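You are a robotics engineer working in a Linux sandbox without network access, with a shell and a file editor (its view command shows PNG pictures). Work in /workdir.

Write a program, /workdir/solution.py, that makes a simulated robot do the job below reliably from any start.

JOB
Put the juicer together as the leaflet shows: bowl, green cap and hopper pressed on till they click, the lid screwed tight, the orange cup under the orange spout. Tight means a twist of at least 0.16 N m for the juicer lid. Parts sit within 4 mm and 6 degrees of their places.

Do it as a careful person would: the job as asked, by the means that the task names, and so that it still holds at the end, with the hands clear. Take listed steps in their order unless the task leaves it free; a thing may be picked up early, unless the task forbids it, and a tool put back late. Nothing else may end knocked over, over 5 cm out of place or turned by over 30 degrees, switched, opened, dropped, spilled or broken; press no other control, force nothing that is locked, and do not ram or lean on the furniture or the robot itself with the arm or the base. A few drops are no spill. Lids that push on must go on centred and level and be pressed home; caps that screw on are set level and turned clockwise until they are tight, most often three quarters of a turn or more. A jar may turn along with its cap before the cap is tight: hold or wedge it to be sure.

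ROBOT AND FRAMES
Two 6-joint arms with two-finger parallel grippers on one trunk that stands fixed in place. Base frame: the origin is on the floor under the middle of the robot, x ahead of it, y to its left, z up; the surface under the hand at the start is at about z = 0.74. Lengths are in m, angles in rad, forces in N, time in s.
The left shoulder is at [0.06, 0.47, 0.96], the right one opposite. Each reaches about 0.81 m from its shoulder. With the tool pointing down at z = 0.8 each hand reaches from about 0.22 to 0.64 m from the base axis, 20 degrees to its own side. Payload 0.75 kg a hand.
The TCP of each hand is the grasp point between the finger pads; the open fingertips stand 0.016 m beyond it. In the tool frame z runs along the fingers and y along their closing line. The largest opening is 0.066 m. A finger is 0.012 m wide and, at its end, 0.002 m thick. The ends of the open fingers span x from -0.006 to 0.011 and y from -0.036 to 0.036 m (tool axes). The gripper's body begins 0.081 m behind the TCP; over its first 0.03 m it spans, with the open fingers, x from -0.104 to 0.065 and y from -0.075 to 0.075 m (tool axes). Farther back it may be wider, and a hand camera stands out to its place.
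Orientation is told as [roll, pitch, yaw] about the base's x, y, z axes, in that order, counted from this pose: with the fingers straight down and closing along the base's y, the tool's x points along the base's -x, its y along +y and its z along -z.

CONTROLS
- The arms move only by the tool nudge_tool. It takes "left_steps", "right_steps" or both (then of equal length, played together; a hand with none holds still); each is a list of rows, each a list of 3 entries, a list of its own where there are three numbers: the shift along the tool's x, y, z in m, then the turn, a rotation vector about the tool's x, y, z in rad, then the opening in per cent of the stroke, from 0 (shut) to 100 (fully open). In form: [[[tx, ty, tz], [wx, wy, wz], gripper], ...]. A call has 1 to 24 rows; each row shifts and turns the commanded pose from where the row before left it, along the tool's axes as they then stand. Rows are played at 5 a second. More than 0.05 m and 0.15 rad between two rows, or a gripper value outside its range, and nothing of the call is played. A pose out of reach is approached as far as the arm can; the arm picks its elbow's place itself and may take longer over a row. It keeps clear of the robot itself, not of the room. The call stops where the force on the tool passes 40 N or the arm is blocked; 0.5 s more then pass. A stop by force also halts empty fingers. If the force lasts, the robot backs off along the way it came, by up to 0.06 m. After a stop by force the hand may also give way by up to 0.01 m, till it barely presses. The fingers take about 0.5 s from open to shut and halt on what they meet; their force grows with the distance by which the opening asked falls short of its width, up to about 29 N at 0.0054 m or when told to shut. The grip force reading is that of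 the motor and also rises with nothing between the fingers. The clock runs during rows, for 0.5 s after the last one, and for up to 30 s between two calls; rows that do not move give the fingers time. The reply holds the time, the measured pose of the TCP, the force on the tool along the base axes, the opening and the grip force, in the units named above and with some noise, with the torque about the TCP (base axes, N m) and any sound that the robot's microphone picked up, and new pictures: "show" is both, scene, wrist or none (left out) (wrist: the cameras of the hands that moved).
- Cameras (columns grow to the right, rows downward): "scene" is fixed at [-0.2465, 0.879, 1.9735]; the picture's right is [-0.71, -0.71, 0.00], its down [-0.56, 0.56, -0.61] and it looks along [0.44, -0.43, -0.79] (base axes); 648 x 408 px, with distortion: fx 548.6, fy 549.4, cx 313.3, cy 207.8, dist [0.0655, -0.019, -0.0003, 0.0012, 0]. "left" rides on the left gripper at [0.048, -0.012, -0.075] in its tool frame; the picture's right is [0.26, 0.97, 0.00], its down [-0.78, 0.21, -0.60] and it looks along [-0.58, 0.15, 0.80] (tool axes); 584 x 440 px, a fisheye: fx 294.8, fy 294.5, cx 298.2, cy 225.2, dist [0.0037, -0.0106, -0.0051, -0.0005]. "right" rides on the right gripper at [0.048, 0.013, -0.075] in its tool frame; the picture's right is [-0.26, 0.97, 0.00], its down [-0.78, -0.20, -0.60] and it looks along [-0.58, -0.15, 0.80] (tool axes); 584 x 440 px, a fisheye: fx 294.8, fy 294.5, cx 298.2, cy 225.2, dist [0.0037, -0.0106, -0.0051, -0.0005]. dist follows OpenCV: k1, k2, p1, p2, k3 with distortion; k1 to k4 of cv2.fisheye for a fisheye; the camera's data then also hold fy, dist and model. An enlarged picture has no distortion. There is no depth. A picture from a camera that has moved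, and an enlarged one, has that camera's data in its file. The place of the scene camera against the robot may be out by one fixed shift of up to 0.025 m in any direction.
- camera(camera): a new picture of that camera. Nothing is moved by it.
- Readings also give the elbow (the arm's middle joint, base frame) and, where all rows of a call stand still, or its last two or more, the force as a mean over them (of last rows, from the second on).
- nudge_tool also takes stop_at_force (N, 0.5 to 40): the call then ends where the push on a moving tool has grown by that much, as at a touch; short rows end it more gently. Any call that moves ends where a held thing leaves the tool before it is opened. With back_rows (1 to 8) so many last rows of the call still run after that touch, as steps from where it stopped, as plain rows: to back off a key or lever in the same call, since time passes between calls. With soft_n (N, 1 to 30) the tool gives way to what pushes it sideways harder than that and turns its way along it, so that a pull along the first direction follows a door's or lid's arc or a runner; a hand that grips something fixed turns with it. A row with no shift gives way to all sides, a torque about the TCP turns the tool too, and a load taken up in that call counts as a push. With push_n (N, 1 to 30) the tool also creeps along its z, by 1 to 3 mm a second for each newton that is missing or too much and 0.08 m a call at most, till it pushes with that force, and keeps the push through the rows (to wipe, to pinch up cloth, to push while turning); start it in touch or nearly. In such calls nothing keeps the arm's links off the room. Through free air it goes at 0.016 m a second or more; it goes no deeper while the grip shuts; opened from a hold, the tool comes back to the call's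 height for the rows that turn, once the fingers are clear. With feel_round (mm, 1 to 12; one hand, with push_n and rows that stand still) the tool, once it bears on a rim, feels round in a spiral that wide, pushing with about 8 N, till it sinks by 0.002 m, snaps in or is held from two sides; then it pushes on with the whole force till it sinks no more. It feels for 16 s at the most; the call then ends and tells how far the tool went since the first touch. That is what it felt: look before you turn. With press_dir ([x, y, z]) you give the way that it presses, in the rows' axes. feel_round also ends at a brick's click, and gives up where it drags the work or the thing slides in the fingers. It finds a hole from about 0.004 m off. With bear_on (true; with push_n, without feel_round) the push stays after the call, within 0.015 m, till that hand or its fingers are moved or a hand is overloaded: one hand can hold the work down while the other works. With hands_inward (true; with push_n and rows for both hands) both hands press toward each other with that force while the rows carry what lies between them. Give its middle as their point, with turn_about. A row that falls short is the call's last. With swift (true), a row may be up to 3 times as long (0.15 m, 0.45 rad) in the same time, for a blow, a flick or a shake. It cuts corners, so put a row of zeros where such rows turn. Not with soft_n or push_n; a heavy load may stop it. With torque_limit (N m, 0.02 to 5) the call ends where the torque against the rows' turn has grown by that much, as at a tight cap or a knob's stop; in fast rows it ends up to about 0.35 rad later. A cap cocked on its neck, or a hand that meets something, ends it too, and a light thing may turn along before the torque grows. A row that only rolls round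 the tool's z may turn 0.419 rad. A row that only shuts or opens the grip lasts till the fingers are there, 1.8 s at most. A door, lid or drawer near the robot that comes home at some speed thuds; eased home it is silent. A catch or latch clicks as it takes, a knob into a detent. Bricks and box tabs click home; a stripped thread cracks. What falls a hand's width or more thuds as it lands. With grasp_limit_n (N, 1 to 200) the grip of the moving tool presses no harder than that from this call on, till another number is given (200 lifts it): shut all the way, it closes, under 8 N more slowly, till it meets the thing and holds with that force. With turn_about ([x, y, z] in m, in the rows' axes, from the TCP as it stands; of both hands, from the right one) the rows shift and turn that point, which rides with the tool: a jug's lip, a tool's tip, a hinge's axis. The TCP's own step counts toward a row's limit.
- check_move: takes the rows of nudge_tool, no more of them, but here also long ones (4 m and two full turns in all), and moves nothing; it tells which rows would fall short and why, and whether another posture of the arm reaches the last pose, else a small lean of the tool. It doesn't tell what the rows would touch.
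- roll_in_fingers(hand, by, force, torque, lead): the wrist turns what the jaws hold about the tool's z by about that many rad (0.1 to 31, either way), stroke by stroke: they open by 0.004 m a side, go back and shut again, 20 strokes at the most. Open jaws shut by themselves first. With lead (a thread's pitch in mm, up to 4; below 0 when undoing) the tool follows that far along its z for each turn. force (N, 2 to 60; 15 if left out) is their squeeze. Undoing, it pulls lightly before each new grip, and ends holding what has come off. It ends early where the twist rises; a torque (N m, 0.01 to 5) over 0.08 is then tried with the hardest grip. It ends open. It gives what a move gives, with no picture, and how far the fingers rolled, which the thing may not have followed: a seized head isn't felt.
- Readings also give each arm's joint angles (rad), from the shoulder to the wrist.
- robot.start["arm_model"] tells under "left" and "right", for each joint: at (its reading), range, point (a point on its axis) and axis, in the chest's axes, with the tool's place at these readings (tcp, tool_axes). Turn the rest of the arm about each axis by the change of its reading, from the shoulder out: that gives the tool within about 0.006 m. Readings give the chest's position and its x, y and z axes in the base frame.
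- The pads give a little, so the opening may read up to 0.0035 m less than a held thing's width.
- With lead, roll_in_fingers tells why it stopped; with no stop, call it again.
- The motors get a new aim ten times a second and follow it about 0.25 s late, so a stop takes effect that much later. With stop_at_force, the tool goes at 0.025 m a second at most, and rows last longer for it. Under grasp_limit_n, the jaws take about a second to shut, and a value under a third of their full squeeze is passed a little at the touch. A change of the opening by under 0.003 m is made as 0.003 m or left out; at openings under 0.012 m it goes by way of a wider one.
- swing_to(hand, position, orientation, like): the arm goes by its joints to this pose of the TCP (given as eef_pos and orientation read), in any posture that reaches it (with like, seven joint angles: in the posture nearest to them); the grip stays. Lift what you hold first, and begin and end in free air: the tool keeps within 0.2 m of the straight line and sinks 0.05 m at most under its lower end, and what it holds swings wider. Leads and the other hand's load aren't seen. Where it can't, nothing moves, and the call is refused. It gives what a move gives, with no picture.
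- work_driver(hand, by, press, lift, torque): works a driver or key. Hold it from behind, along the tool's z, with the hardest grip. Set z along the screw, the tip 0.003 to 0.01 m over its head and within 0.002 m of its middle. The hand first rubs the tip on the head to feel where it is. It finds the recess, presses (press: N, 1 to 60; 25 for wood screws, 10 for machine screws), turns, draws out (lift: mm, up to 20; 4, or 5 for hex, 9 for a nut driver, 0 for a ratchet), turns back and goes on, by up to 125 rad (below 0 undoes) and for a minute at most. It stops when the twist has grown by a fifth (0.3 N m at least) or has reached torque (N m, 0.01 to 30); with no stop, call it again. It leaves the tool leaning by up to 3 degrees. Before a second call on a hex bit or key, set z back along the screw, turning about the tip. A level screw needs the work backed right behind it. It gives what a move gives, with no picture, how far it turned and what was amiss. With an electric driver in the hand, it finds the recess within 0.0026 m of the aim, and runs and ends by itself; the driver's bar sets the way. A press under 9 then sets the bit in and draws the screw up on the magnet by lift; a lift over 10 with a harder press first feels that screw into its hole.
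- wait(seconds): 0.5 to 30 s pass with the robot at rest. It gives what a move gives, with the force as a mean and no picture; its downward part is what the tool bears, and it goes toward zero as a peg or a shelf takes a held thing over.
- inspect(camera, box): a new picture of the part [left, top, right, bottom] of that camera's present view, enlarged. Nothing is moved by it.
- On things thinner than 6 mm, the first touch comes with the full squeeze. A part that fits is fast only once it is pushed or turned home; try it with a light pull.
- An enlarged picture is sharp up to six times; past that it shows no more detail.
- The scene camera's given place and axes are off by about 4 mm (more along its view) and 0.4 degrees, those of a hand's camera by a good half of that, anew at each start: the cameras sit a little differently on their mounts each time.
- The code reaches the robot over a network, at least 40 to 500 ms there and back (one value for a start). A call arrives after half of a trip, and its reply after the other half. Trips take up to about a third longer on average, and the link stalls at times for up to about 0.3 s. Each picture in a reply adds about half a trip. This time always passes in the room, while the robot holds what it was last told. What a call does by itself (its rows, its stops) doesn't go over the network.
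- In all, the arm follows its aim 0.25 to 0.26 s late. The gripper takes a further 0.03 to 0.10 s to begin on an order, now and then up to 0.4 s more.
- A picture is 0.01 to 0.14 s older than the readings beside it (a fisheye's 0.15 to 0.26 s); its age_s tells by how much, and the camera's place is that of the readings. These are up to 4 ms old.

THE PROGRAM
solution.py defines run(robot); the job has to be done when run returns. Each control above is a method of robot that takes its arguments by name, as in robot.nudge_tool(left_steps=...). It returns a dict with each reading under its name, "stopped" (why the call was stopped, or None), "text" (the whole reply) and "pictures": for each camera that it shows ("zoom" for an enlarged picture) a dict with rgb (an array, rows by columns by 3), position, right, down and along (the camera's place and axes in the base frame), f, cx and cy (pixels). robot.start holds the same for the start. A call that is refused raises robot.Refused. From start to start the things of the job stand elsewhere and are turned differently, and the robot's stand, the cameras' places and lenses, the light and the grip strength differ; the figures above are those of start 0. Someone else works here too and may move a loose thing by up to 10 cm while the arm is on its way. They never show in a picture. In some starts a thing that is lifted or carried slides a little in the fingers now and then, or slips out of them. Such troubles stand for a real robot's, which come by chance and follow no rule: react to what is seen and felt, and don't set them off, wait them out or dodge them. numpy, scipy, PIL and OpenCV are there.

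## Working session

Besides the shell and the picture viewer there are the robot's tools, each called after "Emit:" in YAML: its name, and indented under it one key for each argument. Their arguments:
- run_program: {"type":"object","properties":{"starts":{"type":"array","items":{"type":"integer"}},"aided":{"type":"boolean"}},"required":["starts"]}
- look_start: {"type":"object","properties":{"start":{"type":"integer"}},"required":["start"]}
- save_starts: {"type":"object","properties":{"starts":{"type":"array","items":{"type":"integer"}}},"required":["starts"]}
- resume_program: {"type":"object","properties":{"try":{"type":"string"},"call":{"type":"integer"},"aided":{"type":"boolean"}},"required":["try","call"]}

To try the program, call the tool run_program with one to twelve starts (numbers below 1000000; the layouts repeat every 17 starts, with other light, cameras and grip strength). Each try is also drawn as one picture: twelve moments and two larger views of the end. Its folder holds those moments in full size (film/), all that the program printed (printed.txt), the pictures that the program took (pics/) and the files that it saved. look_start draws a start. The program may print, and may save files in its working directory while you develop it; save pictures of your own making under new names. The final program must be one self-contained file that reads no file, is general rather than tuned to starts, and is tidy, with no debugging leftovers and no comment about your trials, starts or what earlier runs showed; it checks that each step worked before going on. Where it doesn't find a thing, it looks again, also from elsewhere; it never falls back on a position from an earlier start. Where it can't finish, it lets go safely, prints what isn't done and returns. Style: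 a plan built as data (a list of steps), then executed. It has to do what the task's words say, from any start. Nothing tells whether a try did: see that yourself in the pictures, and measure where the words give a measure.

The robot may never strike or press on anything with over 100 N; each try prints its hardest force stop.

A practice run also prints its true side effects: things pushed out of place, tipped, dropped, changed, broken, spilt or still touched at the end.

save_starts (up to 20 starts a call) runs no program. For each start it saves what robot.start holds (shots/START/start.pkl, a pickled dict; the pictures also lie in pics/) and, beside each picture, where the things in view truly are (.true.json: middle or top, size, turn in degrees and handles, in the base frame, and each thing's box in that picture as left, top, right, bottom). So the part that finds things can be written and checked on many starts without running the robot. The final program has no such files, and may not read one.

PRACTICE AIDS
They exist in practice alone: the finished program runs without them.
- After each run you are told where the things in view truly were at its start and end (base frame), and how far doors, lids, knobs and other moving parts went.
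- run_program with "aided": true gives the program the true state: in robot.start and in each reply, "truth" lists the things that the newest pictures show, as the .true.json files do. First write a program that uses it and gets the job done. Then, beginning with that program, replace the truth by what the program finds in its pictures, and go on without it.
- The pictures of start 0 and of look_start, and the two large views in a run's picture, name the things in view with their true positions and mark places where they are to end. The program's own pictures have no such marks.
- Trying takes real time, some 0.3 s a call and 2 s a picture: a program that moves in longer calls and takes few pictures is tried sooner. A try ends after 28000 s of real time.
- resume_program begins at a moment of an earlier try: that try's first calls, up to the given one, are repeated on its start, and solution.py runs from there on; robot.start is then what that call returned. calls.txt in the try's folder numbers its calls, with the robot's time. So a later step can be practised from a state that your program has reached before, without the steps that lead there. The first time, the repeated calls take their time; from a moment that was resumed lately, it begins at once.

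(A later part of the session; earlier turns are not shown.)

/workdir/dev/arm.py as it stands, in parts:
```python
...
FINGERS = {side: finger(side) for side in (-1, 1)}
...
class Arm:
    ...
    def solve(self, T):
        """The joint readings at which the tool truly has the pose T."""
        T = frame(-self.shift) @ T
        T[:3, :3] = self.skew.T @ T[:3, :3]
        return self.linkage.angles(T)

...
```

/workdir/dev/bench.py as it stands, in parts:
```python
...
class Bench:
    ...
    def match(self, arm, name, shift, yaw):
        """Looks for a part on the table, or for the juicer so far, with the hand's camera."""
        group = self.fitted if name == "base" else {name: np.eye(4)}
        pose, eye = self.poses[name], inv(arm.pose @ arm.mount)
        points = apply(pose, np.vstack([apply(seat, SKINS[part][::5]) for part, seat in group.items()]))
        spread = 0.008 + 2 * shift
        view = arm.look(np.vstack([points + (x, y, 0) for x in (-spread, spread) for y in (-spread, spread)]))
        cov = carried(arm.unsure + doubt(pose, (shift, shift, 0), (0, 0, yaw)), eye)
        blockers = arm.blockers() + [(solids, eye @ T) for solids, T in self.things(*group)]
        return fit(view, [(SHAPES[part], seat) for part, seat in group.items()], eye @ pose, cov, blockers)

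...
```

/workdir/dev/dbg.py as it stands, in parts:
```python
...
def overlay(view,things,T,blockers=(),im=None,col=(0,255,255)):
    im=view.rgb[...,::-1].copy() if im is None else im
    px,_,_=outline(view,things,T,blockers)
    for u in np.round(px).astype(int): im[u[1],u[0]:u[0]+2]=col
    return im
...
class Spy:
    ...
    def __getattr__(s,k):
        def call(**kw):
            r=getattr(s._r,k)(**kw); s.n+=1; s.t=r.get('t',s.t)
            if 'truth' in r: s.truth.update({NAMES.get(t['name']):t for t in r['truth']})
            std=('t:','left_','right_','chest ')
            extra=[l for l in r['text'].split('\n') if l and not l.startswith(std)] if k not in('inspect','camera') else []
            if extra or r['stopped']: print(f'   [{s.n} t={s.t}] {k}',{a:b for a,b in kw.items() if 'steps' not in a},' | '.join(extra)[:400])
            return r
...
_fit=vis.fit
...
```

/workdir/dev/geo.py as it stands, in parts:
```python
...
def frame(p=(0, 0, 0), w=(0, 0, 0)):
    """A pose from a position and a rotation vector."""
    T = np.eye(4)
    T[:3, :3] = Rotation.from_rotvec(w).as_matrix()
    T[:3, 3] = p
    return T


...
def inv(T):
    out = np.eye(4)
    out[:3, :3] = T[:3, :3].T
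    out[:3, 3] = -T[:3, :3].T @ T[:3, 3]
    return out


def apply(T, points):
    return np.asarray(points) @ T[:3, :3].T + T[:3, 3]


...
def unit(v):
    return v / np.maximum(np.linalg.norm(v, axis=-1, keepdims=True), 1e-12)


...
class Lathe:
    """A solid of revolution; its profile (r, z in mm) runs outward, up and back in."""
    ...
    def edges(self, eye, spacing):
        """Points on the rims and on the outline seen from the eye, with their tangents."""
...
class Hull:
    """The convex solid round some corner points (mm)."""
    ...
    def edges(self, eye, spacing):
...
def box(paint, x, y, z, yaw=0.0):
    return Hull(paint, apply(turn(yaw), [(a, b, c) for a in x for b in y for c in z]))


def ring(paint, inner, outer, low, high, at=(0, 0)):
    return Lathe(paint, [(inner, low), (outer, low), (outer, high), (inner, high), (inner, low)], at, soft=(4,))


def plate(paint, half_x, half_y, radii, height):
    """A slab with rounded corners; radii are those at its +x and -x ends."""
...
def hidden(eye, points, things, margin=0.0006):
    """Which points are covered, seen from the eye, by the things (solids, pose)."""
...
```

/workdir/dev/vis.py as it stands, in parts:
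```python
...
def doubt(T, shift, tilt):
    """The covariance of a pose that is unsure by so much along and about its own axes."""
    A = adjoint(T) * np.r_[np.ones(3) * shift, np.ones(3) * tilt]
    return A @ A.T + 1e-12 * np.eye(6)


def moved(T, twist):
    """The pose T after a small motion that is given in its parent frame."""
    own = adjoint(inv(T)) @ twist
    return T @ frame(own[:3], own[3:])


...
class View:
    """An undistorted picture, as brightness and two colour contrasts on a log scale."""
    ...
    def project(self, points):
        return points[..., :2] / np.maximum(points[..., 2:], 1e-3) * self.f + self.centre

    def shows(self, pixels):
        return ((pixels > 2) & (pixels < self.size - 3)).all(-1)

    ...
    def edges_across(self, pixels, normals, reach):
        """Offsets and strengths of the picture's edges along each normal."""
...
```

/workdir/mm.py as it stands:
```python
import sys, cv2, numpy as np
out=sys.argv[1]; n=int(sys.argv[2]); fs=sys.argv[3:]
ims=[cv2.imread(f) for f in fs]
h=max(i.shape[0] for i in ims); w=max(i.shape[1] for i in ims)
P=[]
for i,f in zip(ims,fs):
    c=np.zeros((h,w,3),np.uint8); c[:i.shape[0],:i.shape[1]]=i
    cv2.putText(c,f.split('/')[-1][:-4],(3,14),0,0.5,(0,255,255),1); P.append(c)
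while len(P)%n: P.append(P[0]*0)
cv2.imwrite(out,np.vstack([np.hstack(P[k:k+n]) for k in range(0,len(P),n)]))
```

```bash
cd /workdir/runs/009_start3; sed -i "s/if l and not l.startswith(std)\]/if l and not l.startswith(std) and 'joints allow' not in l]/" ../../dev/dbg.py; sed -e "s/left joints allow a turn about the tool's z of: \[[^]]*\]//" printed.txt | grep -v '{} *$' | grep -v right.joints| head -50; ls o; python3 ../../mm.py ../../v/a.png 3 $(ls o/*.jpg | sed -n '1,6p')
```

```text
== juice cup call 1 t=3.4
1.1636751680489843 left None
   [3] fit juice cup 0.64 n=335 d=[2.8 3.3 2. ] [3.7 1.6 0.2]
   [6] fit juice cup 0.54 n=514 d=[-2.1 -1.8 -0.1] [ 0.1 -0.4  0.1]
   [11 t=17.3] nudge_tool {'stop_at_force': 14} 
   at grasp [-1.2 -0.8  1.5]
   width 0.0559 32.7
   [14] fit juice cup 0.49 n=508 d=[2.4 3.1 1.8] [ 1.4 -1.5 -0.1]
   width 0.0559
   [16] fit base 0.60 n=421 d=[  4.  -10.5   4.8] [ 0.6 -0.3  4.8]
   [18] fit juice cup 0.46 n=502 d=[0.6 0.4 0.1] [ 0.3 -0.1 -0. ]
   [19] fit base 0.65 n=532 d=[ 0.5 -0.4 -0.6] [ 0.8 -0.2  0.3]
   offered [ 1.2 -1.3 12.6] [-0.1 -0.   0. ] F [-1.8 -0.1 -3.6] w 0.0559
== juice cup_offered call 23 t=32.9
   [24 t=34.9] nudge_tool {'stop_at_force': 10}  | stopped in row 2 (left hand): the force on the tool changed by as much as was asked; the commanded pose now lies on the row's line, as far along as the tool got
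   down [ 2.4 -0.1  7.5] [-0.9  0.4  0.7] F [-0.6  0.3  0.3] w 0.0559
   [27] fit base 0.56 n=985 d=[-0.7  0.3 -0.3] [-0.7  0.3 -0.4]
   truth {'name': 'juice cup', 'centre': [0.465, 0.339, 0.791], 'size': [0.06, 0.06, 0.078], 'yaw': 50.0, 'tilt': 0, 'foot_top_z': [0.752, 0.83]}
== pulp cup call 27 t=38.0
0.37132333165871545 left None
   [29] fit pulp cup 0.91 n=223 d=[10.4  4.2  7.2] [ 0.7 -0.8 -0.1]
   [31] fit pulp cup 0.83 n=350 d=[-0.1  0.3 -0.8] [-0.1 -0.4  0. ]
   [36 t=53.0] nudge_tool {'stop_at_force': 14} 
   at grasp [ 1.2 -1.5  1.5]
   width 0.0559 32.8
   [39] fit pulp cup 0.66 n=478 d=[ 0.6 -2.5 -3.2] [-2.4 -1.2  0.1]
   width 0.0559
   [41] fit base 0.66 n=777 d=[-1.5  2.1 -6. ] [-0.2 -1.5  1.2]
   [43] fit pulp cup 0.70 n=502 d=[-0.9  2.9  0.7] [2.2 0.6 0. ]
   [44] fit base 0.68 n=710 d=[0.8 2.2 0.6] [ 0.2 -0.2  0.4]
   offered [ 1.9 -0.6 13. ] [-0.1 -0.1 -0.1] F [-3.2  0.7  0. ] w 0.0559
== pulp cup_offered call 48 t=67.6
   [49 t=68.8] nudge_tool {'stop_at_force': 10}  | stopped in row 1 (left hand): the force on the tool changed by as much as was asked; the commanded pose now lies on the row's line, as far along as the tool got
   down [ 1.  -0.6 11.8] [-0.1 -0.  -0.3] F [-3.1  0.8  1.6] w 0.0559
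   [52] fit base 0.61 n=1023 d=[-1.6 -1.4 -0.7] [-0.4  0.  -0.2]
   truth {'name': 'pulp cup', 'centre': [0.23, 0.357, 0.791], 'size': [0.06, 0.06, 0.078], 'yaw': 103.0, 'tilt': 0, 'foot_top_z': [0.752, 0.83]}
== bowl call 52 t=71.4
0.01033606486211726 left None
   [54] fit bowl 0.64 n=852 d=[-3.  -8.3 -8. ] [-2.1  1.1 -0.1]
   [56] fit bowl 0.60 n=984 d=[1.6 0.5 0.5] [ 0.  -0.1  0.4]
   [59 t=82.5] nudge_tool {'stop_at_force': 14} 
   at grasp [-0.7  0.1  0.1]
   width 0.0022 33.1
   [62] fit bowl 0.53 n=695 d=[-3.6  6.2  0.5] [ 0.2 -0.5  7.7]
   width 0.0022
   [64] fit base 0.10 n=758 d=[39.5  0.1 -3.4] [-1.  -6.2  0.5]
Traceback (most recent call last):
003_juicecup.jpg
003_juicecup.pkl
006_juicecup.jpg
006_juicecup.pkl
014_juicecup.jpg
014_juicecup.pkl
016_base.jpg
016_base.pkl
018_juicecup.jpg
018_juicecup.pkl
019_base.jpg
019_base.pkl
027_base.jpg
027_base.pkl
029_pulpcup.jpg
029_pulpcup.pkl
031_pulpcup.jpg
031_pulpcup.pkl
039_pulpcup.jpg
039_pulpcup.pkl
041_base.jpg
041_base.pkl
043_pulpcup.jpg
043_pulpcup.pkl
044_base.jpg
044_base.pkl
052_base.jpg
052_base.pkl
054_bowl.jpg
054_bowl.pkl
056_bowl.jpg
056_bowl.pkl
062_bowl.jpg
062_bowl.pkl
064_base.jpg
064_base.pkl
```

View /workdir/v/a.png

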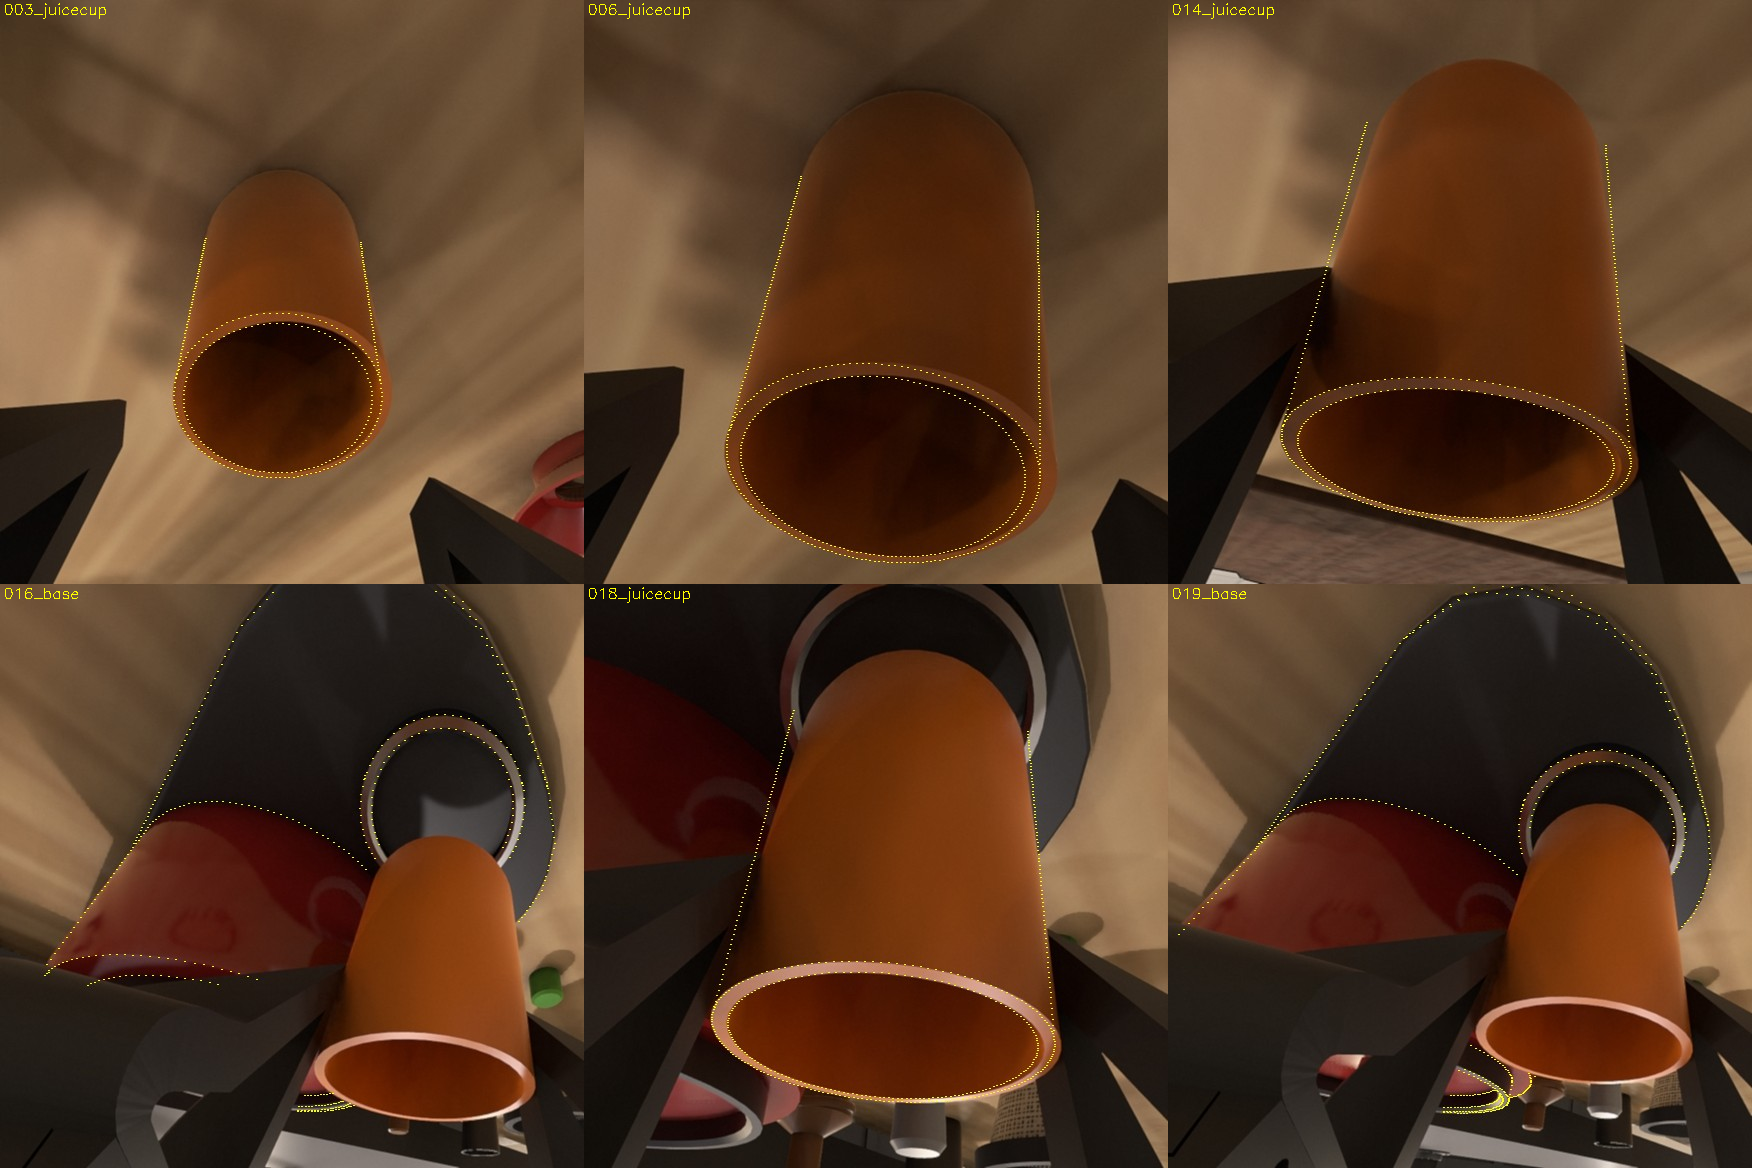

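```bash
cd /workdir/dev; cat shapefit.py | head -70; cd ../runs/009_start3; python3 ../../mm.py ../../v/a.png 3 o/027*.jpg o/041*.jpg o/052*.jpg o/056*.jpg o/062*.jpg o/064*.jpg
```

```text
import sys,glob,pickle,json,os
from shapes0 import *
def feat(rgb,s=0.8):
    L=np.log(cv2.GaussianBlur(rgb.astype(np.float32),(0,0),s)+25)
    return np.dstack([L.mean(2),2.0*(L[...,0]-L[...,2]),2.5*(L[...,1]-0.5*(L[...,0]+L[...,2]))]).astype(np.float32)
def campose(p):
    T=np.eye(4); M=np.array([p['right'],p['down'],p['along']]).T; u,_,v=np.linalg.svd(M); T[:3,:3]=u@v; T[:3,3]=p['position']; return T
def proj(p,c): return c[...,:2]/c[...,2:]*p['f']+(p['cx'],p['cy'])
def samples(sol,T,p,px=4):
    eye=inv(T)[:3,3]; sp=px*T[2,3]/p['f']; sp=max(sp,0.0006)
    out=[s.edges(eye,sp) for s in sol]
    X=np.vstack([o[0] for o in out]); t=np.vstack([o[1] for o in out])
    return X,t,eye,sp
def profile(F,uv,n,L):
    d=np.arange(-L-1,L+1.01,0.5,dtype=np.float32); t=n[:,::-1]*(1,-1); acc=0
    for o in(-1.3,0,1.3):
        P=(uv[:,None]+t[:,None]*o+n[:,None]*d[None,:,None]).astype(np.float32)
        acc=acc+cv2.remap(F,P[...,0],P[...,1],cv2.INTER_LINEAR,borderMode=cv2.BORDER_REPLICATE)/3
    g=np.linalg.norm(acc[:,2:]-acc[:,:-2],axis=2); d=d[1:-1]
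    a,b,c=g[:,:-2],g[:,1:-1],g[:,2:]
    pk=(b>a)&(b>=c); off=d[1:-1]+0.25*(a-c)/np.minimum(a-2*b+c,-1e-9)*pk
    return off,np.where(pk,b**2/(b**2+0.04**2),0)
def load(name):
    D=[]
    for f in sorted(glob.glob(f'/workdir/runs/*/[sw]_{name}*.pkl')):
        d=pickle.load(open(f,'rb')); t=d['extra']; p=d['pic']
        W=frame([t['centre'][0],t['centre'][1],0.74],[0,0,np.radians(t['yaw'])])
        if name=='bowl': W=W@frame([-0.003,-0.0125,0])
        D.append(dict(f=f,p=p,W=W,T=inv(campose(p))@W,F=feat(p['rgb']),scene='/s_' in f))
    return D
def geom(sol,d,T=None):
    T=d['T'] if T is None else T; p=d['p']
    X,t,eye,sp=samples(sol,T,p); ok=~hidden(eye,X,[(sol,np.eye(4))])
    uv=proj(p,apply(T,X)); tv=proj(p,apply(T,X+t*1e-4))-uv; n=unit(tv)[:,::-1]*(1,-1)
    H,W=p['rgb'].shape[:2]; ok&=(uv>2).all(1)&(uv<(W-3,H-3)).all(1)
    return X,uv,n,ok,sp
def shiftsearch(sol,d,rad):
    F=cv2.GaussianBlur(d['F'],(0,0),1.2); gx=cv2.Sobel(F,-1,1,0)/8; gy=cv2.Sobel(F,-1,0,1)/8
    G=[]
    for k in range(8):
        g=np.linalg.norm(gx*np.cos(k*np.pi/8)+gy*np.sin(k*np.pi/8),axis=2); go=np.linalg.norm(-gx*np.sin(k*np.pi/8)+gy*np.cos(k*np.pi/8),axis=2); g=np.maximum(g-1.5*go,0)
        g=g*g/(g*g+0.02**2); G.append(cv2.GaussianBlur(g,(0,0),1.5)-cv2.GaussianBlur(g,(0,0),12))
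    G=np.array(G); best=(-9,)
    for sc in ([1] if d['scene'] else [0.94,0.97,1,1.03,1.06]):
        T=d['T'].copy(); T[:3,3]*=sc
        X,uv,n,ok,_=geom(sol,d,T); uv,n=uv[ok][::3],n[ok][::3]
        if len(uv)<10: continue
        b=np.round(np.arctan2(n[:,1],n[:,0])/(np.pi/8)).astype(int)%8
        r=np.arange(-rad,rad+1,3); S=np.stack(np.meshgrid(r,r),-1).reshape(-1,2)
        P=np.round(uv[None]+S[:,None]).astype(int); H,W=G.shape[1:]
        s=G[b[None],P[...,1].clip(0,H-1),P[...,0].clip(0,W-1)].mean(1); k=s.argmax()
        if s[k]>best[0]: best=(s[k],S[k],T)
    if len(best)==1: return
    _,S,T=best; c=apply(T,[0,0,0.03]); uv=proj(d['p'],c)+S; v=np.r_[(uv-(d['p']['cx'],d['p']['cy']))/d['p']['f'],1]
    w=np.cross(unit(c),unit(v)); d['T']=frame(w=w)@T
def jac(d,X,n,uv):
    J=[]
    for k in range(6):
        e=np.zeros(6); e[k]=1e-5
        J.append(((proj(d['p'],apply(d['T']@frame(e[:3],e[3:]),X))-uv)*n).sum(1)/1e-5)
    return np.array(J).T
def step(name,q,D,sig,free):
    sol=make(name,q); A=np.zeros((len(free),)*2); B=np.zeros(len(free)); keep=[]
    for d in D:
        X,uv,n,ok,sp=geom(sol,d)
        if ok.sum()<20: d['score']=0; continue
        eye=inv(d['T'])[:3,3]; Js=[]
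        for k in free:
            q2=dict(q); q2[k]+=1e-4
            X2=np.vstack([s.edges(eye,sp)[0] for s in make(name,q2)])
```

View /workdir/v/a.png

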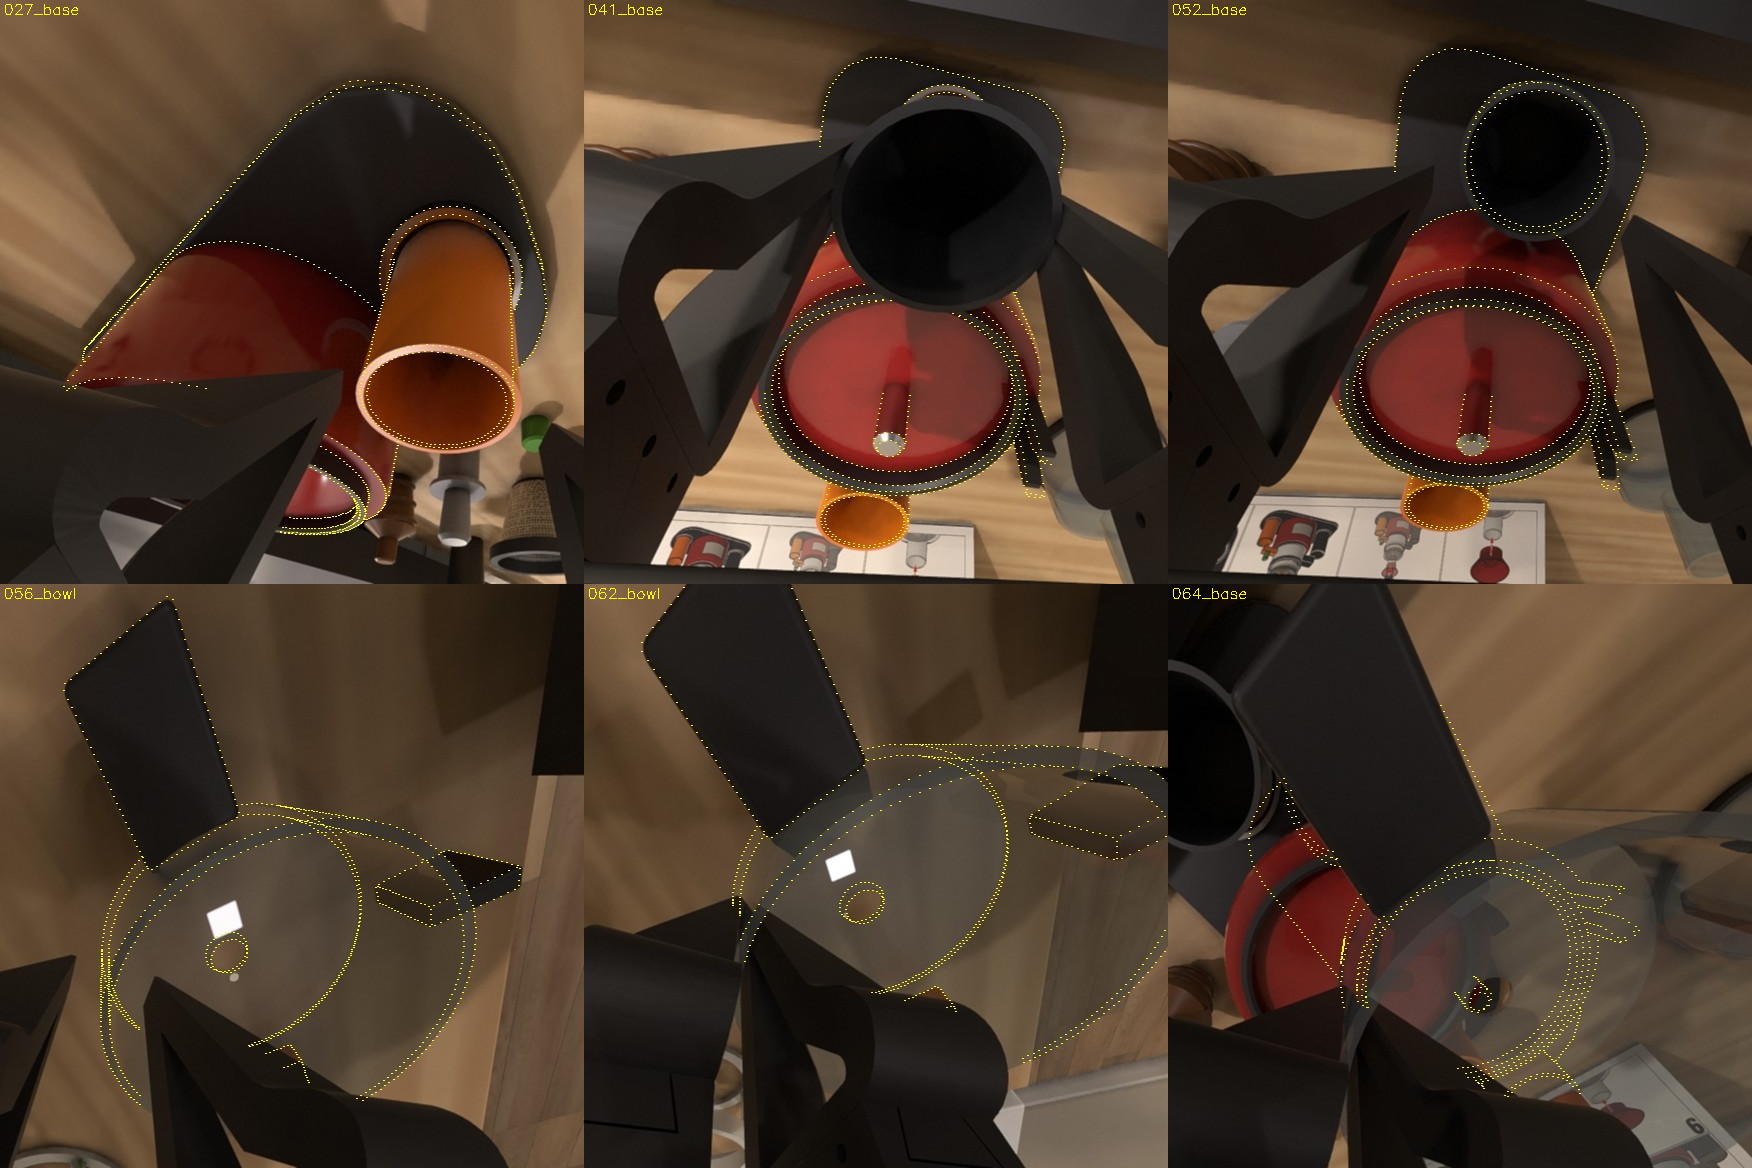

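```bash
cd /workdir/dev; cat shapes0.py; sed -n 70,120p shapefit.py; ls ../runs/*/w_*.pkl | sed 's/.*w_//; s/[0-9_]*.pkl//' | sort | uniq -c
```

```text
from geo import *
def make(name, q):
    g=type('o',(),q)
    if name in('juice','pulp'): return [Lathe(name,[(0,0),(g.rb,0),(g.r,g.zb),(g.r,78),(g.ri,78),(g.ri,3),(0,3)],soft=(2,5))]
    if name=='cap': return [Lathe('green',[(0,0),(g.r,0),(g.r,g.zb),(g.rt,22),(0,22)])]
    if name=='pusher': return [Lathe('grey',[(0,0),(g.r0,0),(g.r1,g.z0),(g.r1,g.z1),(g.rf,g.z1),(g.rf,g.z2),(g.rk,g.z2),(g.rk,g.z3),(g.rt,92),(0,92)])]
    if name=='auger': return [Lathe('brown',[(0,0),(g.r0,0),(g.r1,g.z1),(g.rk,g.z2),(g.rk,g.z3),(g.rt,94),(0,94)])]
    if name=='hopper': return [Lathe('red',[(g.rs,0),(g.rc,0),(g.rc,g.zc),(47,36),(g.ri,36),(g.rf,g.zf),(g.rh,g.zf),(g.rh,g.zh),(g.rs,g.zh),(g.rs,0)],soft=(8,9))]
    if name=='strainer': return [Lathe('mesh',[(g.r0,g.z0),(g.r1,g.z1)],soft=(0,1)),Lathe('black',[(0,0),(g.r0,0),(g.r0,g.z0),(0,g.z0)]),Lathe('black',[(g.r1,g.z1),(g.ro,g.z1),(g.ro,85),(g.ri,85),(g.r1,g.z1)],soft=(4,))]
    if name=='frame':
        s=[ring('white',g.bi,g.bo,0,g.bz),ring('white',g.ti,g.to,g.tz,70)]
        for k in range(4):
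            s+=[box('white',(g.pi,g.po),(-g.pw,g.pw),(g.bz,g.tz),k*np.pi/2+np.pi/4),box('green',(g.po,g.go),(-g.gw,g.gw),(g.g0,g.g1),k*np.pi/2+np.pi/4)]
        return s
    if name=='lid': return [ring('black',g.bi,g.bo,0,g.bz),Lathe('glass',[(g.wo,g.bz),(g.wo,g.wz),(g.to,g.z3),(g.to,105),(g.ti,105),(g.ti,g.z3)],soft=(0,))]
    if name=='bowl': return [Lathe('glass',[(g.rh2,0),(g.ro,0),(g.ro,60),(g.ri,60),(g.ri,g.zf),(g.rh,g.zf)]),
        box('orange',(g.oi,g.ox),(-g.oy,g.oy),(g.o0,g.o1)),Lathe('black',[(g.nr,g.o1),(g.nr,g.nz-1),(g.nr-1,g.nz),(0,g.nz)],(g.nx,0)),
        box('black',(-g.bx,-g.bi),(-g.by,g.by),(g.b0,g.b1)),box('black',(-g.fx,g.fx),(g.fi,g.fy),(g.f0,g.f1))]
    if name=='base':
        def seat(x): return Lathe('steel',[(g.ci,g.pz),(g.co,g.pz),(g.co,g.cz),(g.cm,g.cz),(g.ci,g.cz0),(g.ci,g.pz)],(x,0),soft=(0,1,3,5))
        def prong(s): return Hull('black',[(s*x,y,z) for y in(g.py0,g.py1) for x,z in((g.p0,g.z2-2),(g.p1,g.z2-2),(g.p0,g.pm),(g.p1,125),(g.p1-2,125))])
        return [plate('black',g.hx,g.hy,(g.pr,g.pr2),g.pz),
        Lathe('red',[(g.r,g.pz),(g.r,g.z1),(g.r2,g.z2),(0,g.z2)],soft=(2,)),Lathe('black',[(g.lo,g.z2),(g.lo,g.lz),(g.lm,g.lz),(g.li,g.lz0),(g.li,g.z2)]),
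        Lathe('steel',[(g.sr,g.z2),(g.sr,g.sz0),(g.st,g.sz),(0,g.sz)]),seat(g.cx),seat(-g.cx2),prong(1),prong(-1)]
Q=dict(juice=dict(rb=29.5,r=30,zb=1,ri=27.5),pulp=dict(rb=29.5,r=30,zb=1,ri=27.5),cap=dict(r=11,zb=20,rt=9),
 pusher=dict(r0=15,r1=17.5,z0=3,z1=44,rf=24,z2=48,rk=12,z3=89,rt=9),
 auger=dict(r0=15,r1=26,z1=56,rk=9,z2=70,z3=92,rt=7.5),
 hopper=dict(rs=23.5,rc=26.5,zc=14,ri=44,rf=25,zf=15,rh=19,zh=12),
 strainer=dict(r0=24,r1=40,z1=71,ri=41,ro=49),
 frame=dict(bi=44,bo=53.5,bz=5,ti=44,to=49,tz=57,pi=44,po=48,pw=4,go=52,gw=1.5,g0=6,g1=52,a=45),
 lid=dict(bi=59,bo=62.5,bz=9,wo=60,wz=45,w2=56,z2=50,z3=50,to=23,ti=20,z4=47),
 bowl=dict(rh=8,ro=57,ri=54,zf=3,ox=114,oy=11,o0=6,o1=22,nr=6.5,nz=32,nb=1,nx=95,bx=108,by=17,b0=4,b1=26,fx=3,fi=57,fy=82,f0=10,f1=50),
 base=dict(pr=40,pz=8,r=72,z1=85,r2=66,z2=94,li=58,lo=63,lz=102,sr=6.5,sz=125,sb=2,ci=31,co=35,cz=14,cx=112,p0=4,p1=10,py0=66,py1=74,pt=122))

Q['juice']=dict(rb=26.5,r=28,zb=1.5,ri=25.5); Q['pulp']=dict(Q['juice'])
Q['lid']=dict(bi=58.5,bo=62.5,bz=10,wo=56.5,wz=44,z3=56,to=23.2,ti=20.2)
Q['strainer']=dict(r0=25.5,z0=3,r1=38.5,z1=72,ri=40.7,ro=48.6)
Q['bowl']=dict(rh=8,rh2=9,ro=57.5,ri=54.5,zf=4,oi=56,ox=113.5,oy=10.2,o0=11,o1=24.5,nr=6,nz=33,nx=95,bi=56,bx=107,by=15.3,b0=9,b1=32.4,fx=3.5,fi=57,fy=81.5,f0=14,f1=43)
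Q['base']=dict(hx=158,hy=76,pr=55,pr2=36,pz=7,r=75,z1=86,r2=69,z2=92,li=59,lm=61.5,lo=64.5,lz0=98,lz=101,sr=7,sz0=118.5,sz=121,st=4.7,ci=30.5,cm=33,co=35,cz0=11,cz=13,cx=117,cx2=117,p0=5,p1=11,pm=116,py0=65,py1=74)
Q['frame']=dict(bi=44.3,bo=53.6,bz=6.8,ti=44.3,to=50.1,tz=56,pi=44.3,po=49,pw=4.2,go=52,gw=1.6,g0=7,g1=54)
Q['hopper']=dict(rs=24,rc=27,zc=13,ri=44,rf=26,zf=15,rh=19.5,zh=12)
            X2=np.vstack([s.edges(eye,sp)[0] for s in make(name,q2)])
            if len(X2)!=len(X): X2=X
            if len(X2)!=len(X): X2=X
            Js.append((((proj(d['p'],apply(d['T'],X2))-uv)*n).sum(1)/1e-4)[ok])
        X,uv,n=X[ok],uv[ok],n[ok]; J=jac(d,X,n,uv)
        off,w=profile(d['F'],uv,n,int(3*sig)+1); w=w*np.exp(-off**2/2/sig**2); tot=w.sum(1)
        r=(w*off).sum(1)/np.maximum(tot,1e-9); wt=tot/(tot+0.3); d['score']=w.max(1).mean()
        pr=np.array([1/0.02]*3+([1/0.002]*2 if d['scene'] else [1/0.05]*2)+[1/0.03])**2*4
        Hp=J.T@(J*wt[:,None])+np.diag(pr); gp=J.T@(wt*r)
        if d['scene'] and 'T0' in d:
            a=unit(inv(d['T'])[:3,3]); e=np.linalg.norm(d['T0'][:3,3])-np.linalg.norm(d['T'][:3,3]); j=np.r_[-a,0,0,0]; Hp+=np.outer(j,j)*100/0.006**2; gp+=j*e*100/0.006**2
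        if free and d.get('use',1):
            Js=np.array(Js).T; C=J.T@(Js*wt[:,None]); Hi=np.linalg.inv(Hp)
            A+=Js.T@(Js*wt[:,None])-C.T@Hi@C; B+=Js.T@(wt*r)-C.T@Hi@gp
        else: C=np.zeros((6,len(free)))
        keep.append((d,Hp,gp,C))
    dq=np.linalg.solve(A+np.eye(len(free))*30,B) if free else np.zeros(0)
    for k,v in zip(free,dq): q[k]+=float(v)
    for d,Hp,gp,C in keep:
        e=np.linalg.solve(Hp,gp-C@dq); d['T']=d['T']@frame(e[:3],e[3:])
def draw(sol,d,s=1):
    im=cv2.resize(d['p']['rgb'][...,::-1].copy(),None,fx=s,fy=s); im=np.clip(im*(150/np.percentile(im,70)),0,255).astype(np.uint8)
    X,uv,n,ok,_=geom(sol,d)
    for u in uv[ok]:
        u=np.round((u+0.5)*s-0.5).astype(int); im[u[1],u[0]]=(0,255,255) 
        im[u[1],u[0]+1]=(0,255,255)
    return im
if __name__=='__main__':
    name=sys.argv[1]; q=dict(Q[name]); D=load(name); sol=make(name,q)
    for d in D: d['T0']=d['T'].copy(); shiftsearch(sol,d,45 if d['scene'] else 120)
    for sig in(6,6,4,4,3,3,2,2): step(name,q,D,sig,[])
    if len(sys.argv)>2:
        free=[k for k in q if k not in sys.argv[2].split(',')]
        top=sorted(d['score'] for d in D)[len(D)//2]
        for d in D: d['use']=d['score']>0.8*top
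        for sig in (2,2,2,1.5,1.5,1.5,1.5,1.2,1.2,1.2,1.2,1,1,1,1,1,1): step(name,q,D,sig,free)
        print(name,{k:round(v,1) for k,v in q.items()})
    print([(d['f'].split('start')[1][:-4].replace(name,''),round(float(d['score']),2)) for d in D] if 0 else [round(float(d['score']),2) for d in D])
    sol=make(name,q)
    for k,d in enumerate(sorted(D,key=lambda d:-d['score'])): cv2.imwrite(f"/workdir/v/fit_{name}_{'s' if d['scene'] else 'w'}{k}.png",draw(sol,d))
    pickle.dump([(d['f'],d['T'],d['W'],d['score']) for d in D],open(f'/workdir/dev/fit_{name}.pkl','wb'))
      3 auger_obl
      2 auger_top
      8 base_c
      4 base_e
      3 base_obl
      3 base_top
      4 bowl_c
      3 bowl_obl
      3 bowl_top
      3 cap_obl
      3 cap_top
      3 frame_obl
      3 frame_top
      3 hopper_obl
      3 hopper_top
      3 juice_obl
      3 juice_top
      4 lid_c
      3 lid_obl
      3 lid_top
      3 pulp_obl
      3 pulp_top
      3 pusher_obl
      1 pusher_top
      3 strainer_obl
      1 strainer_top
```

```bash
cd /workdir/dev; cat > shapes1.py <<'E'
from geo import *
def make(name, q):
    g=type('o',(),q)
    if name=='cup': return [Lathe(name,[(0,0),(g.rb,0),(g.r,78),(g.ri,78),(g.rb-2.5,3),(0,3)],soft=(4,))]
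    if name=='cap': return [Lathe('green',[(0,0),(g.r0,0),(g.r,g.zb),(g.rt,22),(0,22)])]
    if name=='pusher': return [Lathe('grey',[(0,0),(g.r0,0),(g.r1,g.z0),(g.r2,g.z1),(g.rf,g.z1),(g.rf,g.z2),(g.rk0,g.z2),(g.rk,g.z3),(g.rt,92),(0,92)])]
    if name=='auger': return [Lathe('brown',[(0,0),(g.r0,0),(g.r1,g.z1),(g.rk0,g.z2),(g.rk,g.z3),(g.rt,94),(0,94)])]
    if name=='hopper': return [Lathe('red',[(g.rs,0),(g.rc0,0),(g.rc,g.zc),(g.ro,36),(g.ri,36),(g.rf,g.zf),(g.rh,g.zf),(g.rh,g.zh),(g.rs,g.zh),(g.rs,0)],soft=(8,9))]
    if name=='strainer': return [Lathe('mesh',[(g.r0,g.z0),(g.r1,g.z1)],soft=(0,1)),Lathe('black',[(0,0),(g.r0,0),(g.r0,g.z0),(0,g.z0)]),Lathe('black',[(g.r1,g.z1),(g.ro0,g.z1),(g.ro,85),(g.ri,85),(g.r1,g.z1)],soft=(4,))]
    if name=='wiper': return [ring('white',g.bi,g.bo,0,g.bz),ring('white',g.ti,g.to,g.tz,70)]
    if name=='lid': return [ring('black',g.bi,g.bo,g.b0,g.bz),Lathe('glass',[(g.w0,g.bz),(g.wo,g.wz),(g.t0,g.z3),(g.to,105),(g.ti,105),(g.ti,g.z3)],soft=(0,))]
    if name=='bowl': return [Lathe('glass',[(g.rh2,0),(g.r0,0),(g.ro,60),(g.ri,60),(g.ri0,g.zf),(g.rh,g.zf)]),
        box('orange',(g.oi,g.ox),(-g.oy,g.oy),(g.o0,g.o1)),Lathe('black',[(g.nr,g.o1),(g.nr,g.nz0),(g.nt,g.nz),(0,g.nz)],(g.nx,0)),
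        box('black',(-g.bx,-g.bi),(-g.by,g.by),(g.b0,g.b1)),box('black',(-g.fx,g.fx),(g.fi,g.fy),(g.f0,g.f1))]
    if name=='base':
        def seat(x): return Lathe('steel',[(g.co,12),(g.co,g.cz),(g.cm,g.cz),(g.ci,g.cz0),(g.ci,12)],(x,0),soft=(0,4))
        def prong(s): return Hull('black',[(s*x,y,z) for y in(g.py0,g.py1) for x,z in((g.p0,g.z2-2),(g.p1,g.z2-2),(g.p0,g.pm),(g.p1,g.pt),(g.p2,g.pt))])
        return [plate('black',g.hx,g.hy,(g.pr,g.pr2),12),
        Lathe('red',[(g.r0,12),(g.r,g.z1),(g.r2,g.z2),(0,g.z2)],soft=(1,)),Lathe('black',[(g.lo,g.z2),(g.lo,g.lz),(g.lm,g.lz),(g.li,g.lz0),(g.li,g.z2)]),
        Lathe('steel',[(g.sr,g.z2),(g.sr,g.sz0),(g.st,g.sz),(0,g.sz)],soft=(0,)),seat(g.cx),seat(-g.cx2),prong(1),prong(-1)]
Q=dict(cup=dict(rb=25.5,r=30,ri=27.5),cap=dict(r0=11,r=11,zb=20,rt=9),
 pusher=dict(r0=14,r1=18,r2=18,z0=3.5,z1=45,rf=24,z2=49,rk0=12.5,rk=12.5,z3=88.5,rt=10),
 auger=dict(r0=15.5,r1=26.7,z1=56.7,rk0=9.7,rk=9.7,z2=69.8,z3=91.8,rt=7.8),
 hopper=dict(rs=24.5,rc0=27.3,rc=27.3,zc=13,ro=47,ri=44,rf=26,zf=15,rh=19.5,zh=12),
 strainer=dict(r0=24.8,z0=3,r1=38.3,z1=72,ri=40.7,ro0=48.7,ro=48.7),
 wiper=dict(bi=44.3,bo=53.6,bz=6.8,ti=44.3,to=50.1,tz=56),
 lid=dict(bi=59,bo=62.5,b0=0,bz=10,w0=56,wo=56,wz=43,z3=56,t0=23,to=23,ti=20),
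 bowl=dict(rh=8,rh2=9.5,r0=58,ro=58,ri=55,ri0=55,zf=5,oi=56.5,ox=113.4,oy=10.2,o0=12.8,o1=26.3,nr=5.7,nt=4.7,nz0=35,nz=36,nx=92.2,bi=56.5,bx=107.8,by=15.5,b0=13,b1=32,fx=3.7,fi=57.5,fy=81.4,f0=13.4,f1=42.8),
 base=dict(hx=158,hy=76,pr=45,pr2=36,r0=74.7,r=74.7,z1=93,r2=73.5,z2=95,li=59,lm=61,lo=64,lz0=102.5,lz=105,sr=6.9,sz0=122.7,sz=125,st=4.9,ci=29.3,cm=31.3,co=33.4,cz0=15,cz=18,cx=118.3,cx2=118.3,p0=5.2,p1=11.9,p2=9.9,pm=116,pt=125,py0=64.8,py1=72.6))
E
cat > bundle.py <<'E'
import sys,glob,pickle,os
from shapes1 import *
from bench import *
import dbg
OLD=dict(cup=['juice','pulp'],wiper=['frame']); NEW=dict(cup=['juicecup','pulpcup'])
def load(name):
    D=[]
    for o in OLD.get(name,[name]):
        for f in sorted(glob.glob(f'/workdir/runs/*/w_{o}*.pkl')):
            d=pickle.load(open(f,'rb')); t=d['extra']; v=View(d['pic'])
            W=frame([t['centre'][0],t['centre'][1],0.74],[0,0,np.radians(t['yaw'])])
            if name=='bowl': W=W@frame([-0.003,-0.0125,0])
            D.append(dict(f=f,v=v,T=inv(v.pose)@W,cov=doubt(frame((0,0,0.03)),0.008,0.04),bl=[]))
    for o in NEW.get(name,[name]):
        for f in sorted(glob.glob(f'/workdir/runs/*/o/*_{o}.pkl'))[-MAXN:]:
            d=pickle.load(open(f,'rb'))
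            if d['fit'][2]<0.35: continue
            bl=[(FINGERS[n] if n in(1,-1) else SHAPES[n],T) for n,T in d['blockers'] if n in(1,-1) or n in SHAPES]+[(SHAPES[n],d['fit'][0]@T) for n,T in d['things'][1:]]
            if name=='base' and len(d['things'])>3: continue
            T=d['fit'][0]; D.append(dict(f=f,v=View(d['pic']),T=T,cov=doubt(T@frame((0,0,0.04)),0.003,0.03),bl=bl))
    return D
MAXN=30
def step(name,q,D,sig,free):
    sol=make(name,q); alt=[make(name,{**q,k:q[k]+1e-4}) for k in free]
    A=np.zeros((len(free),)*2); B=np.zeros(len(free)); keep=[]
    for d in D:
        v,T=d['v'],d['T']; eye=inv(T)[:3,3]; sp=max(4*T[2,3]/v.f,0.0006)
        E=[s.edges(eye,sp) for s in sol]; X=apply(T,np.vstack([e[0] for e in E])); t=np.vstack([e[1] for e in E])@T[:3,:3].T
        ok=v.shows(v.project(X))&(X[:,2]>0.02); ok[ok]=~hidden(np.zeros(3),X[ok],[(sol,T)]+d['bl'])
        uv=v.project(X); n=unit(v.project(X+1e-4*t)-uv)[:,::-1]*(1,-1); Js=[]
        for s2 in alt:
            X2=np.vstack([s.edges(eye,sp)[0] for s in s2])
            j=((v.project(apply(T,X2))-uv)*n).sum(1)/1e-4 if len(X2)==len(X) else np.zeros(len(X))
            Js.append(np.where(np.abs(j)<50,j,0)[ok])
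        X,uv,n=X[ok],uv[ok],n[ok]
        if len(X)<20: d['score']=0; continue
        J=np.array([((v.project(apply(frame(e[:3],e[3:]),X))-uv)*n).sum(1)/1e-6 for e in np.eye(6)*1e-6]).T
        off,w=v.edges_across(uv,n,int(3*sig)+1); w=w*np.exp(-off**2/2/sig**2); tot=w.sum(1)
        r=(w*off).sum(1)/np.maximum(tot,1e-9); wt=tot/(tot+0.3); d['score']=w.max(1).mean()
        Hp=J.T@(J*wt[:,None])+np.linalg.inv(d['cov'])*2; gp=J.T@(wt*r); C=np.zeros((6,len(free)))
        if free and d.get('use',1):
            Js=np.array(Js).T; C=J.T@(Js*wt[:,None]); Hi=np.linalg.inv(Hp)
            A+=Js.T@(Js*wt[:,None])-C.T@Hi@C; B+=Js.T@(wt*r)-C.T@Hi@gp
        keep.append((d,Hp,gp,C))
    dq=1.5*np.linalg.solve(A+np.eye(len(free))*20,B) if free else np.zeros(0)
    for k,x in zip(free,dq): q[k]+=float(x)
    for d,Hp,gp,C in keep:
        e=np.linalg.solve(Hp,gp-C@dq); d['T']=moved(d['T'],e)
    return np.sqrt(np.diag(np.linalg.inv(A+np.eye(len(free))*1e-3))) if free else 0
if __name__=='__main__':
    name=sys.argv[1]; q=dict(Q[name]); D=load(name); free=[k for k in q if k not in sys.argv[2].split(',')]
    for rnd in range(2):
        sol=make(name,q)
        for d in D:
            f=vis_fit=dbg._fit(d['v'],[(sol,np.eye(4))],d['T'],d['cov'],d['bl']); d['T']=f.pose; d['score']=f.score
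        top=np.median([d['score'] for d in D])
        for d in D: d['use']=d['score']>0.75*top
        for sig in (3,3,2.5,2,2,1.5,1.5,1.5,1.2,1.2,1,1,1,1): sd=step(name,q,D,sig,free)
        print(name,{k:round(v,1) for k,v in q.items()}); print(np.round(np.mean([d['score'] for d in D]),3),[round(float(d['score']),2) for d in D])
    print({k:round(float(s),2) for k,s in zip(free,sd) if s>0.1})
    os.system(f'rm -f /workdir/v/b_{name}_*'); sol=make(name,q)
    for k,d in enumerate(D):
        im=d['v'].rgb[...,::-1]; im=np.clip(im*(140/np.percentile(im,70)),0,255).astype(np.uint8).copy()
        cv2.imwrite(f"/workdir/v/b_{name}_{k}.png",dbg.overlay(d['v'],[(sol,np.eye(4))],d['T'],d['bl'],im))
E
export OMP_NUM_THREADS=1; (python3 bundle.py cup r > /tmp/c.txt &  python3 bundle.py base hx,hy; wait; cat /tmp/c.txt)
```

```text
base {'hx': 158, 'hy': 76, 'pr': 58.6, 'pr2': 36.2, 'r0': 74.3, 'r': 76.1, 'z1': 90.0, 'r2': 74.3, 'z2': 96.2, 'li': 59.2, 'lm': 61.2, 'lo': 64.2, 'lz0': 103.7, 'lz': 106.0, 'sr': 6.8, 'sz0': 123.9, 'sz': 126.4, 'st': 4.9, 'ci': 28.9, 'cm': 30.3, 'co': 33.3, 'cz0': 16.1, 'cz': 18.7, 'cx': 118.5, 'cx2': 118.6, 'p0': 5.2, 'p1': 11.9, 'p2': 8.9, 'pm': 120.0, 'pt': 125.8, 'py0': 64.9, 'py1': 72.7}
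0.792 [0.74, 0.7, 0.74, 0.73, 0.77, 0.73, 0.83, 0.85, 0.83, 0.82, 0.79, 0.77, 0.85, 0.87, 0.86, 0.86, 0.84, 0.82, 0.76, 0.73, 0.77, 0.76, 0.77, 0.79]
base {'hx': 158, 'hy': 76, 'pr': 59.3, 'pr2': 36.6, 'r0': 74.3, 'r': 76.0, 'z1': 87.1, 'r2': 74.2, 'z2': 96.1, 'li': 59.2, 'lm': 61.1, 'lo': 64.2, 'lz0': 103.7, 'lz': 106.0, 'sr': 6.8, 'sz0': 123.9, 'sz': 126.4, 'st': 4.9, 'ci': 28.8, 'cm': 30.3, 'co': 33.3, 'cz0': 16.2, 'cz': 18.7, 'cx': 118.4, 'cx2': 118.5, 'p0': 5.2, 'p1': 11.9, 'p2': 8.9, 'pm': 120.0, 'pt': 125.7, 'py0': 64.8, 'py1': 72.6}
0.794 [0.74, 0.7, 0.73, 0.73, 0.77, 0.73, 0.83, 0.85, 0.83, 0.82, 0.79, 0.78, 0.85, 0.86, 0.86, 0.86, 0.85, 0.83, 0.77, 0.76, 0.77, 0.77, 0.77, 0.79]
{'z1': 0.27, 'pm': 0.14}
cup {'rb': 26.7, 'r': 30, 'ri': 27.4}
0.82 [0.88, 0.82, 0.78, 0.94, 0.85, 0.86, 0.82, 0.75, 0.84, 0.97, 0.81, 0.79, 0.8, 0.76, 0.62, 0.55, 0.94, 0.93, 0.82, 0.88]
cup {'rb': 27.0, 'r': 30, 'ri': 27.4}
0.821 [0.86, 0.86, 0.75, 0.84, 0.83, 0.86, 0.8, 0.77, 0.82, 0.98, 0.79, 0.72, 0.83, 0.84, 0.77, 0.56, 0.94, 0.93, 0.81, 0.86]
{}
```

```bash
cd /workdir; python3 mm.py v/a.png 3 v/b_base_{1,8,14,20,21}.png v/b_cup_14.png
```

```text
(no output)
```

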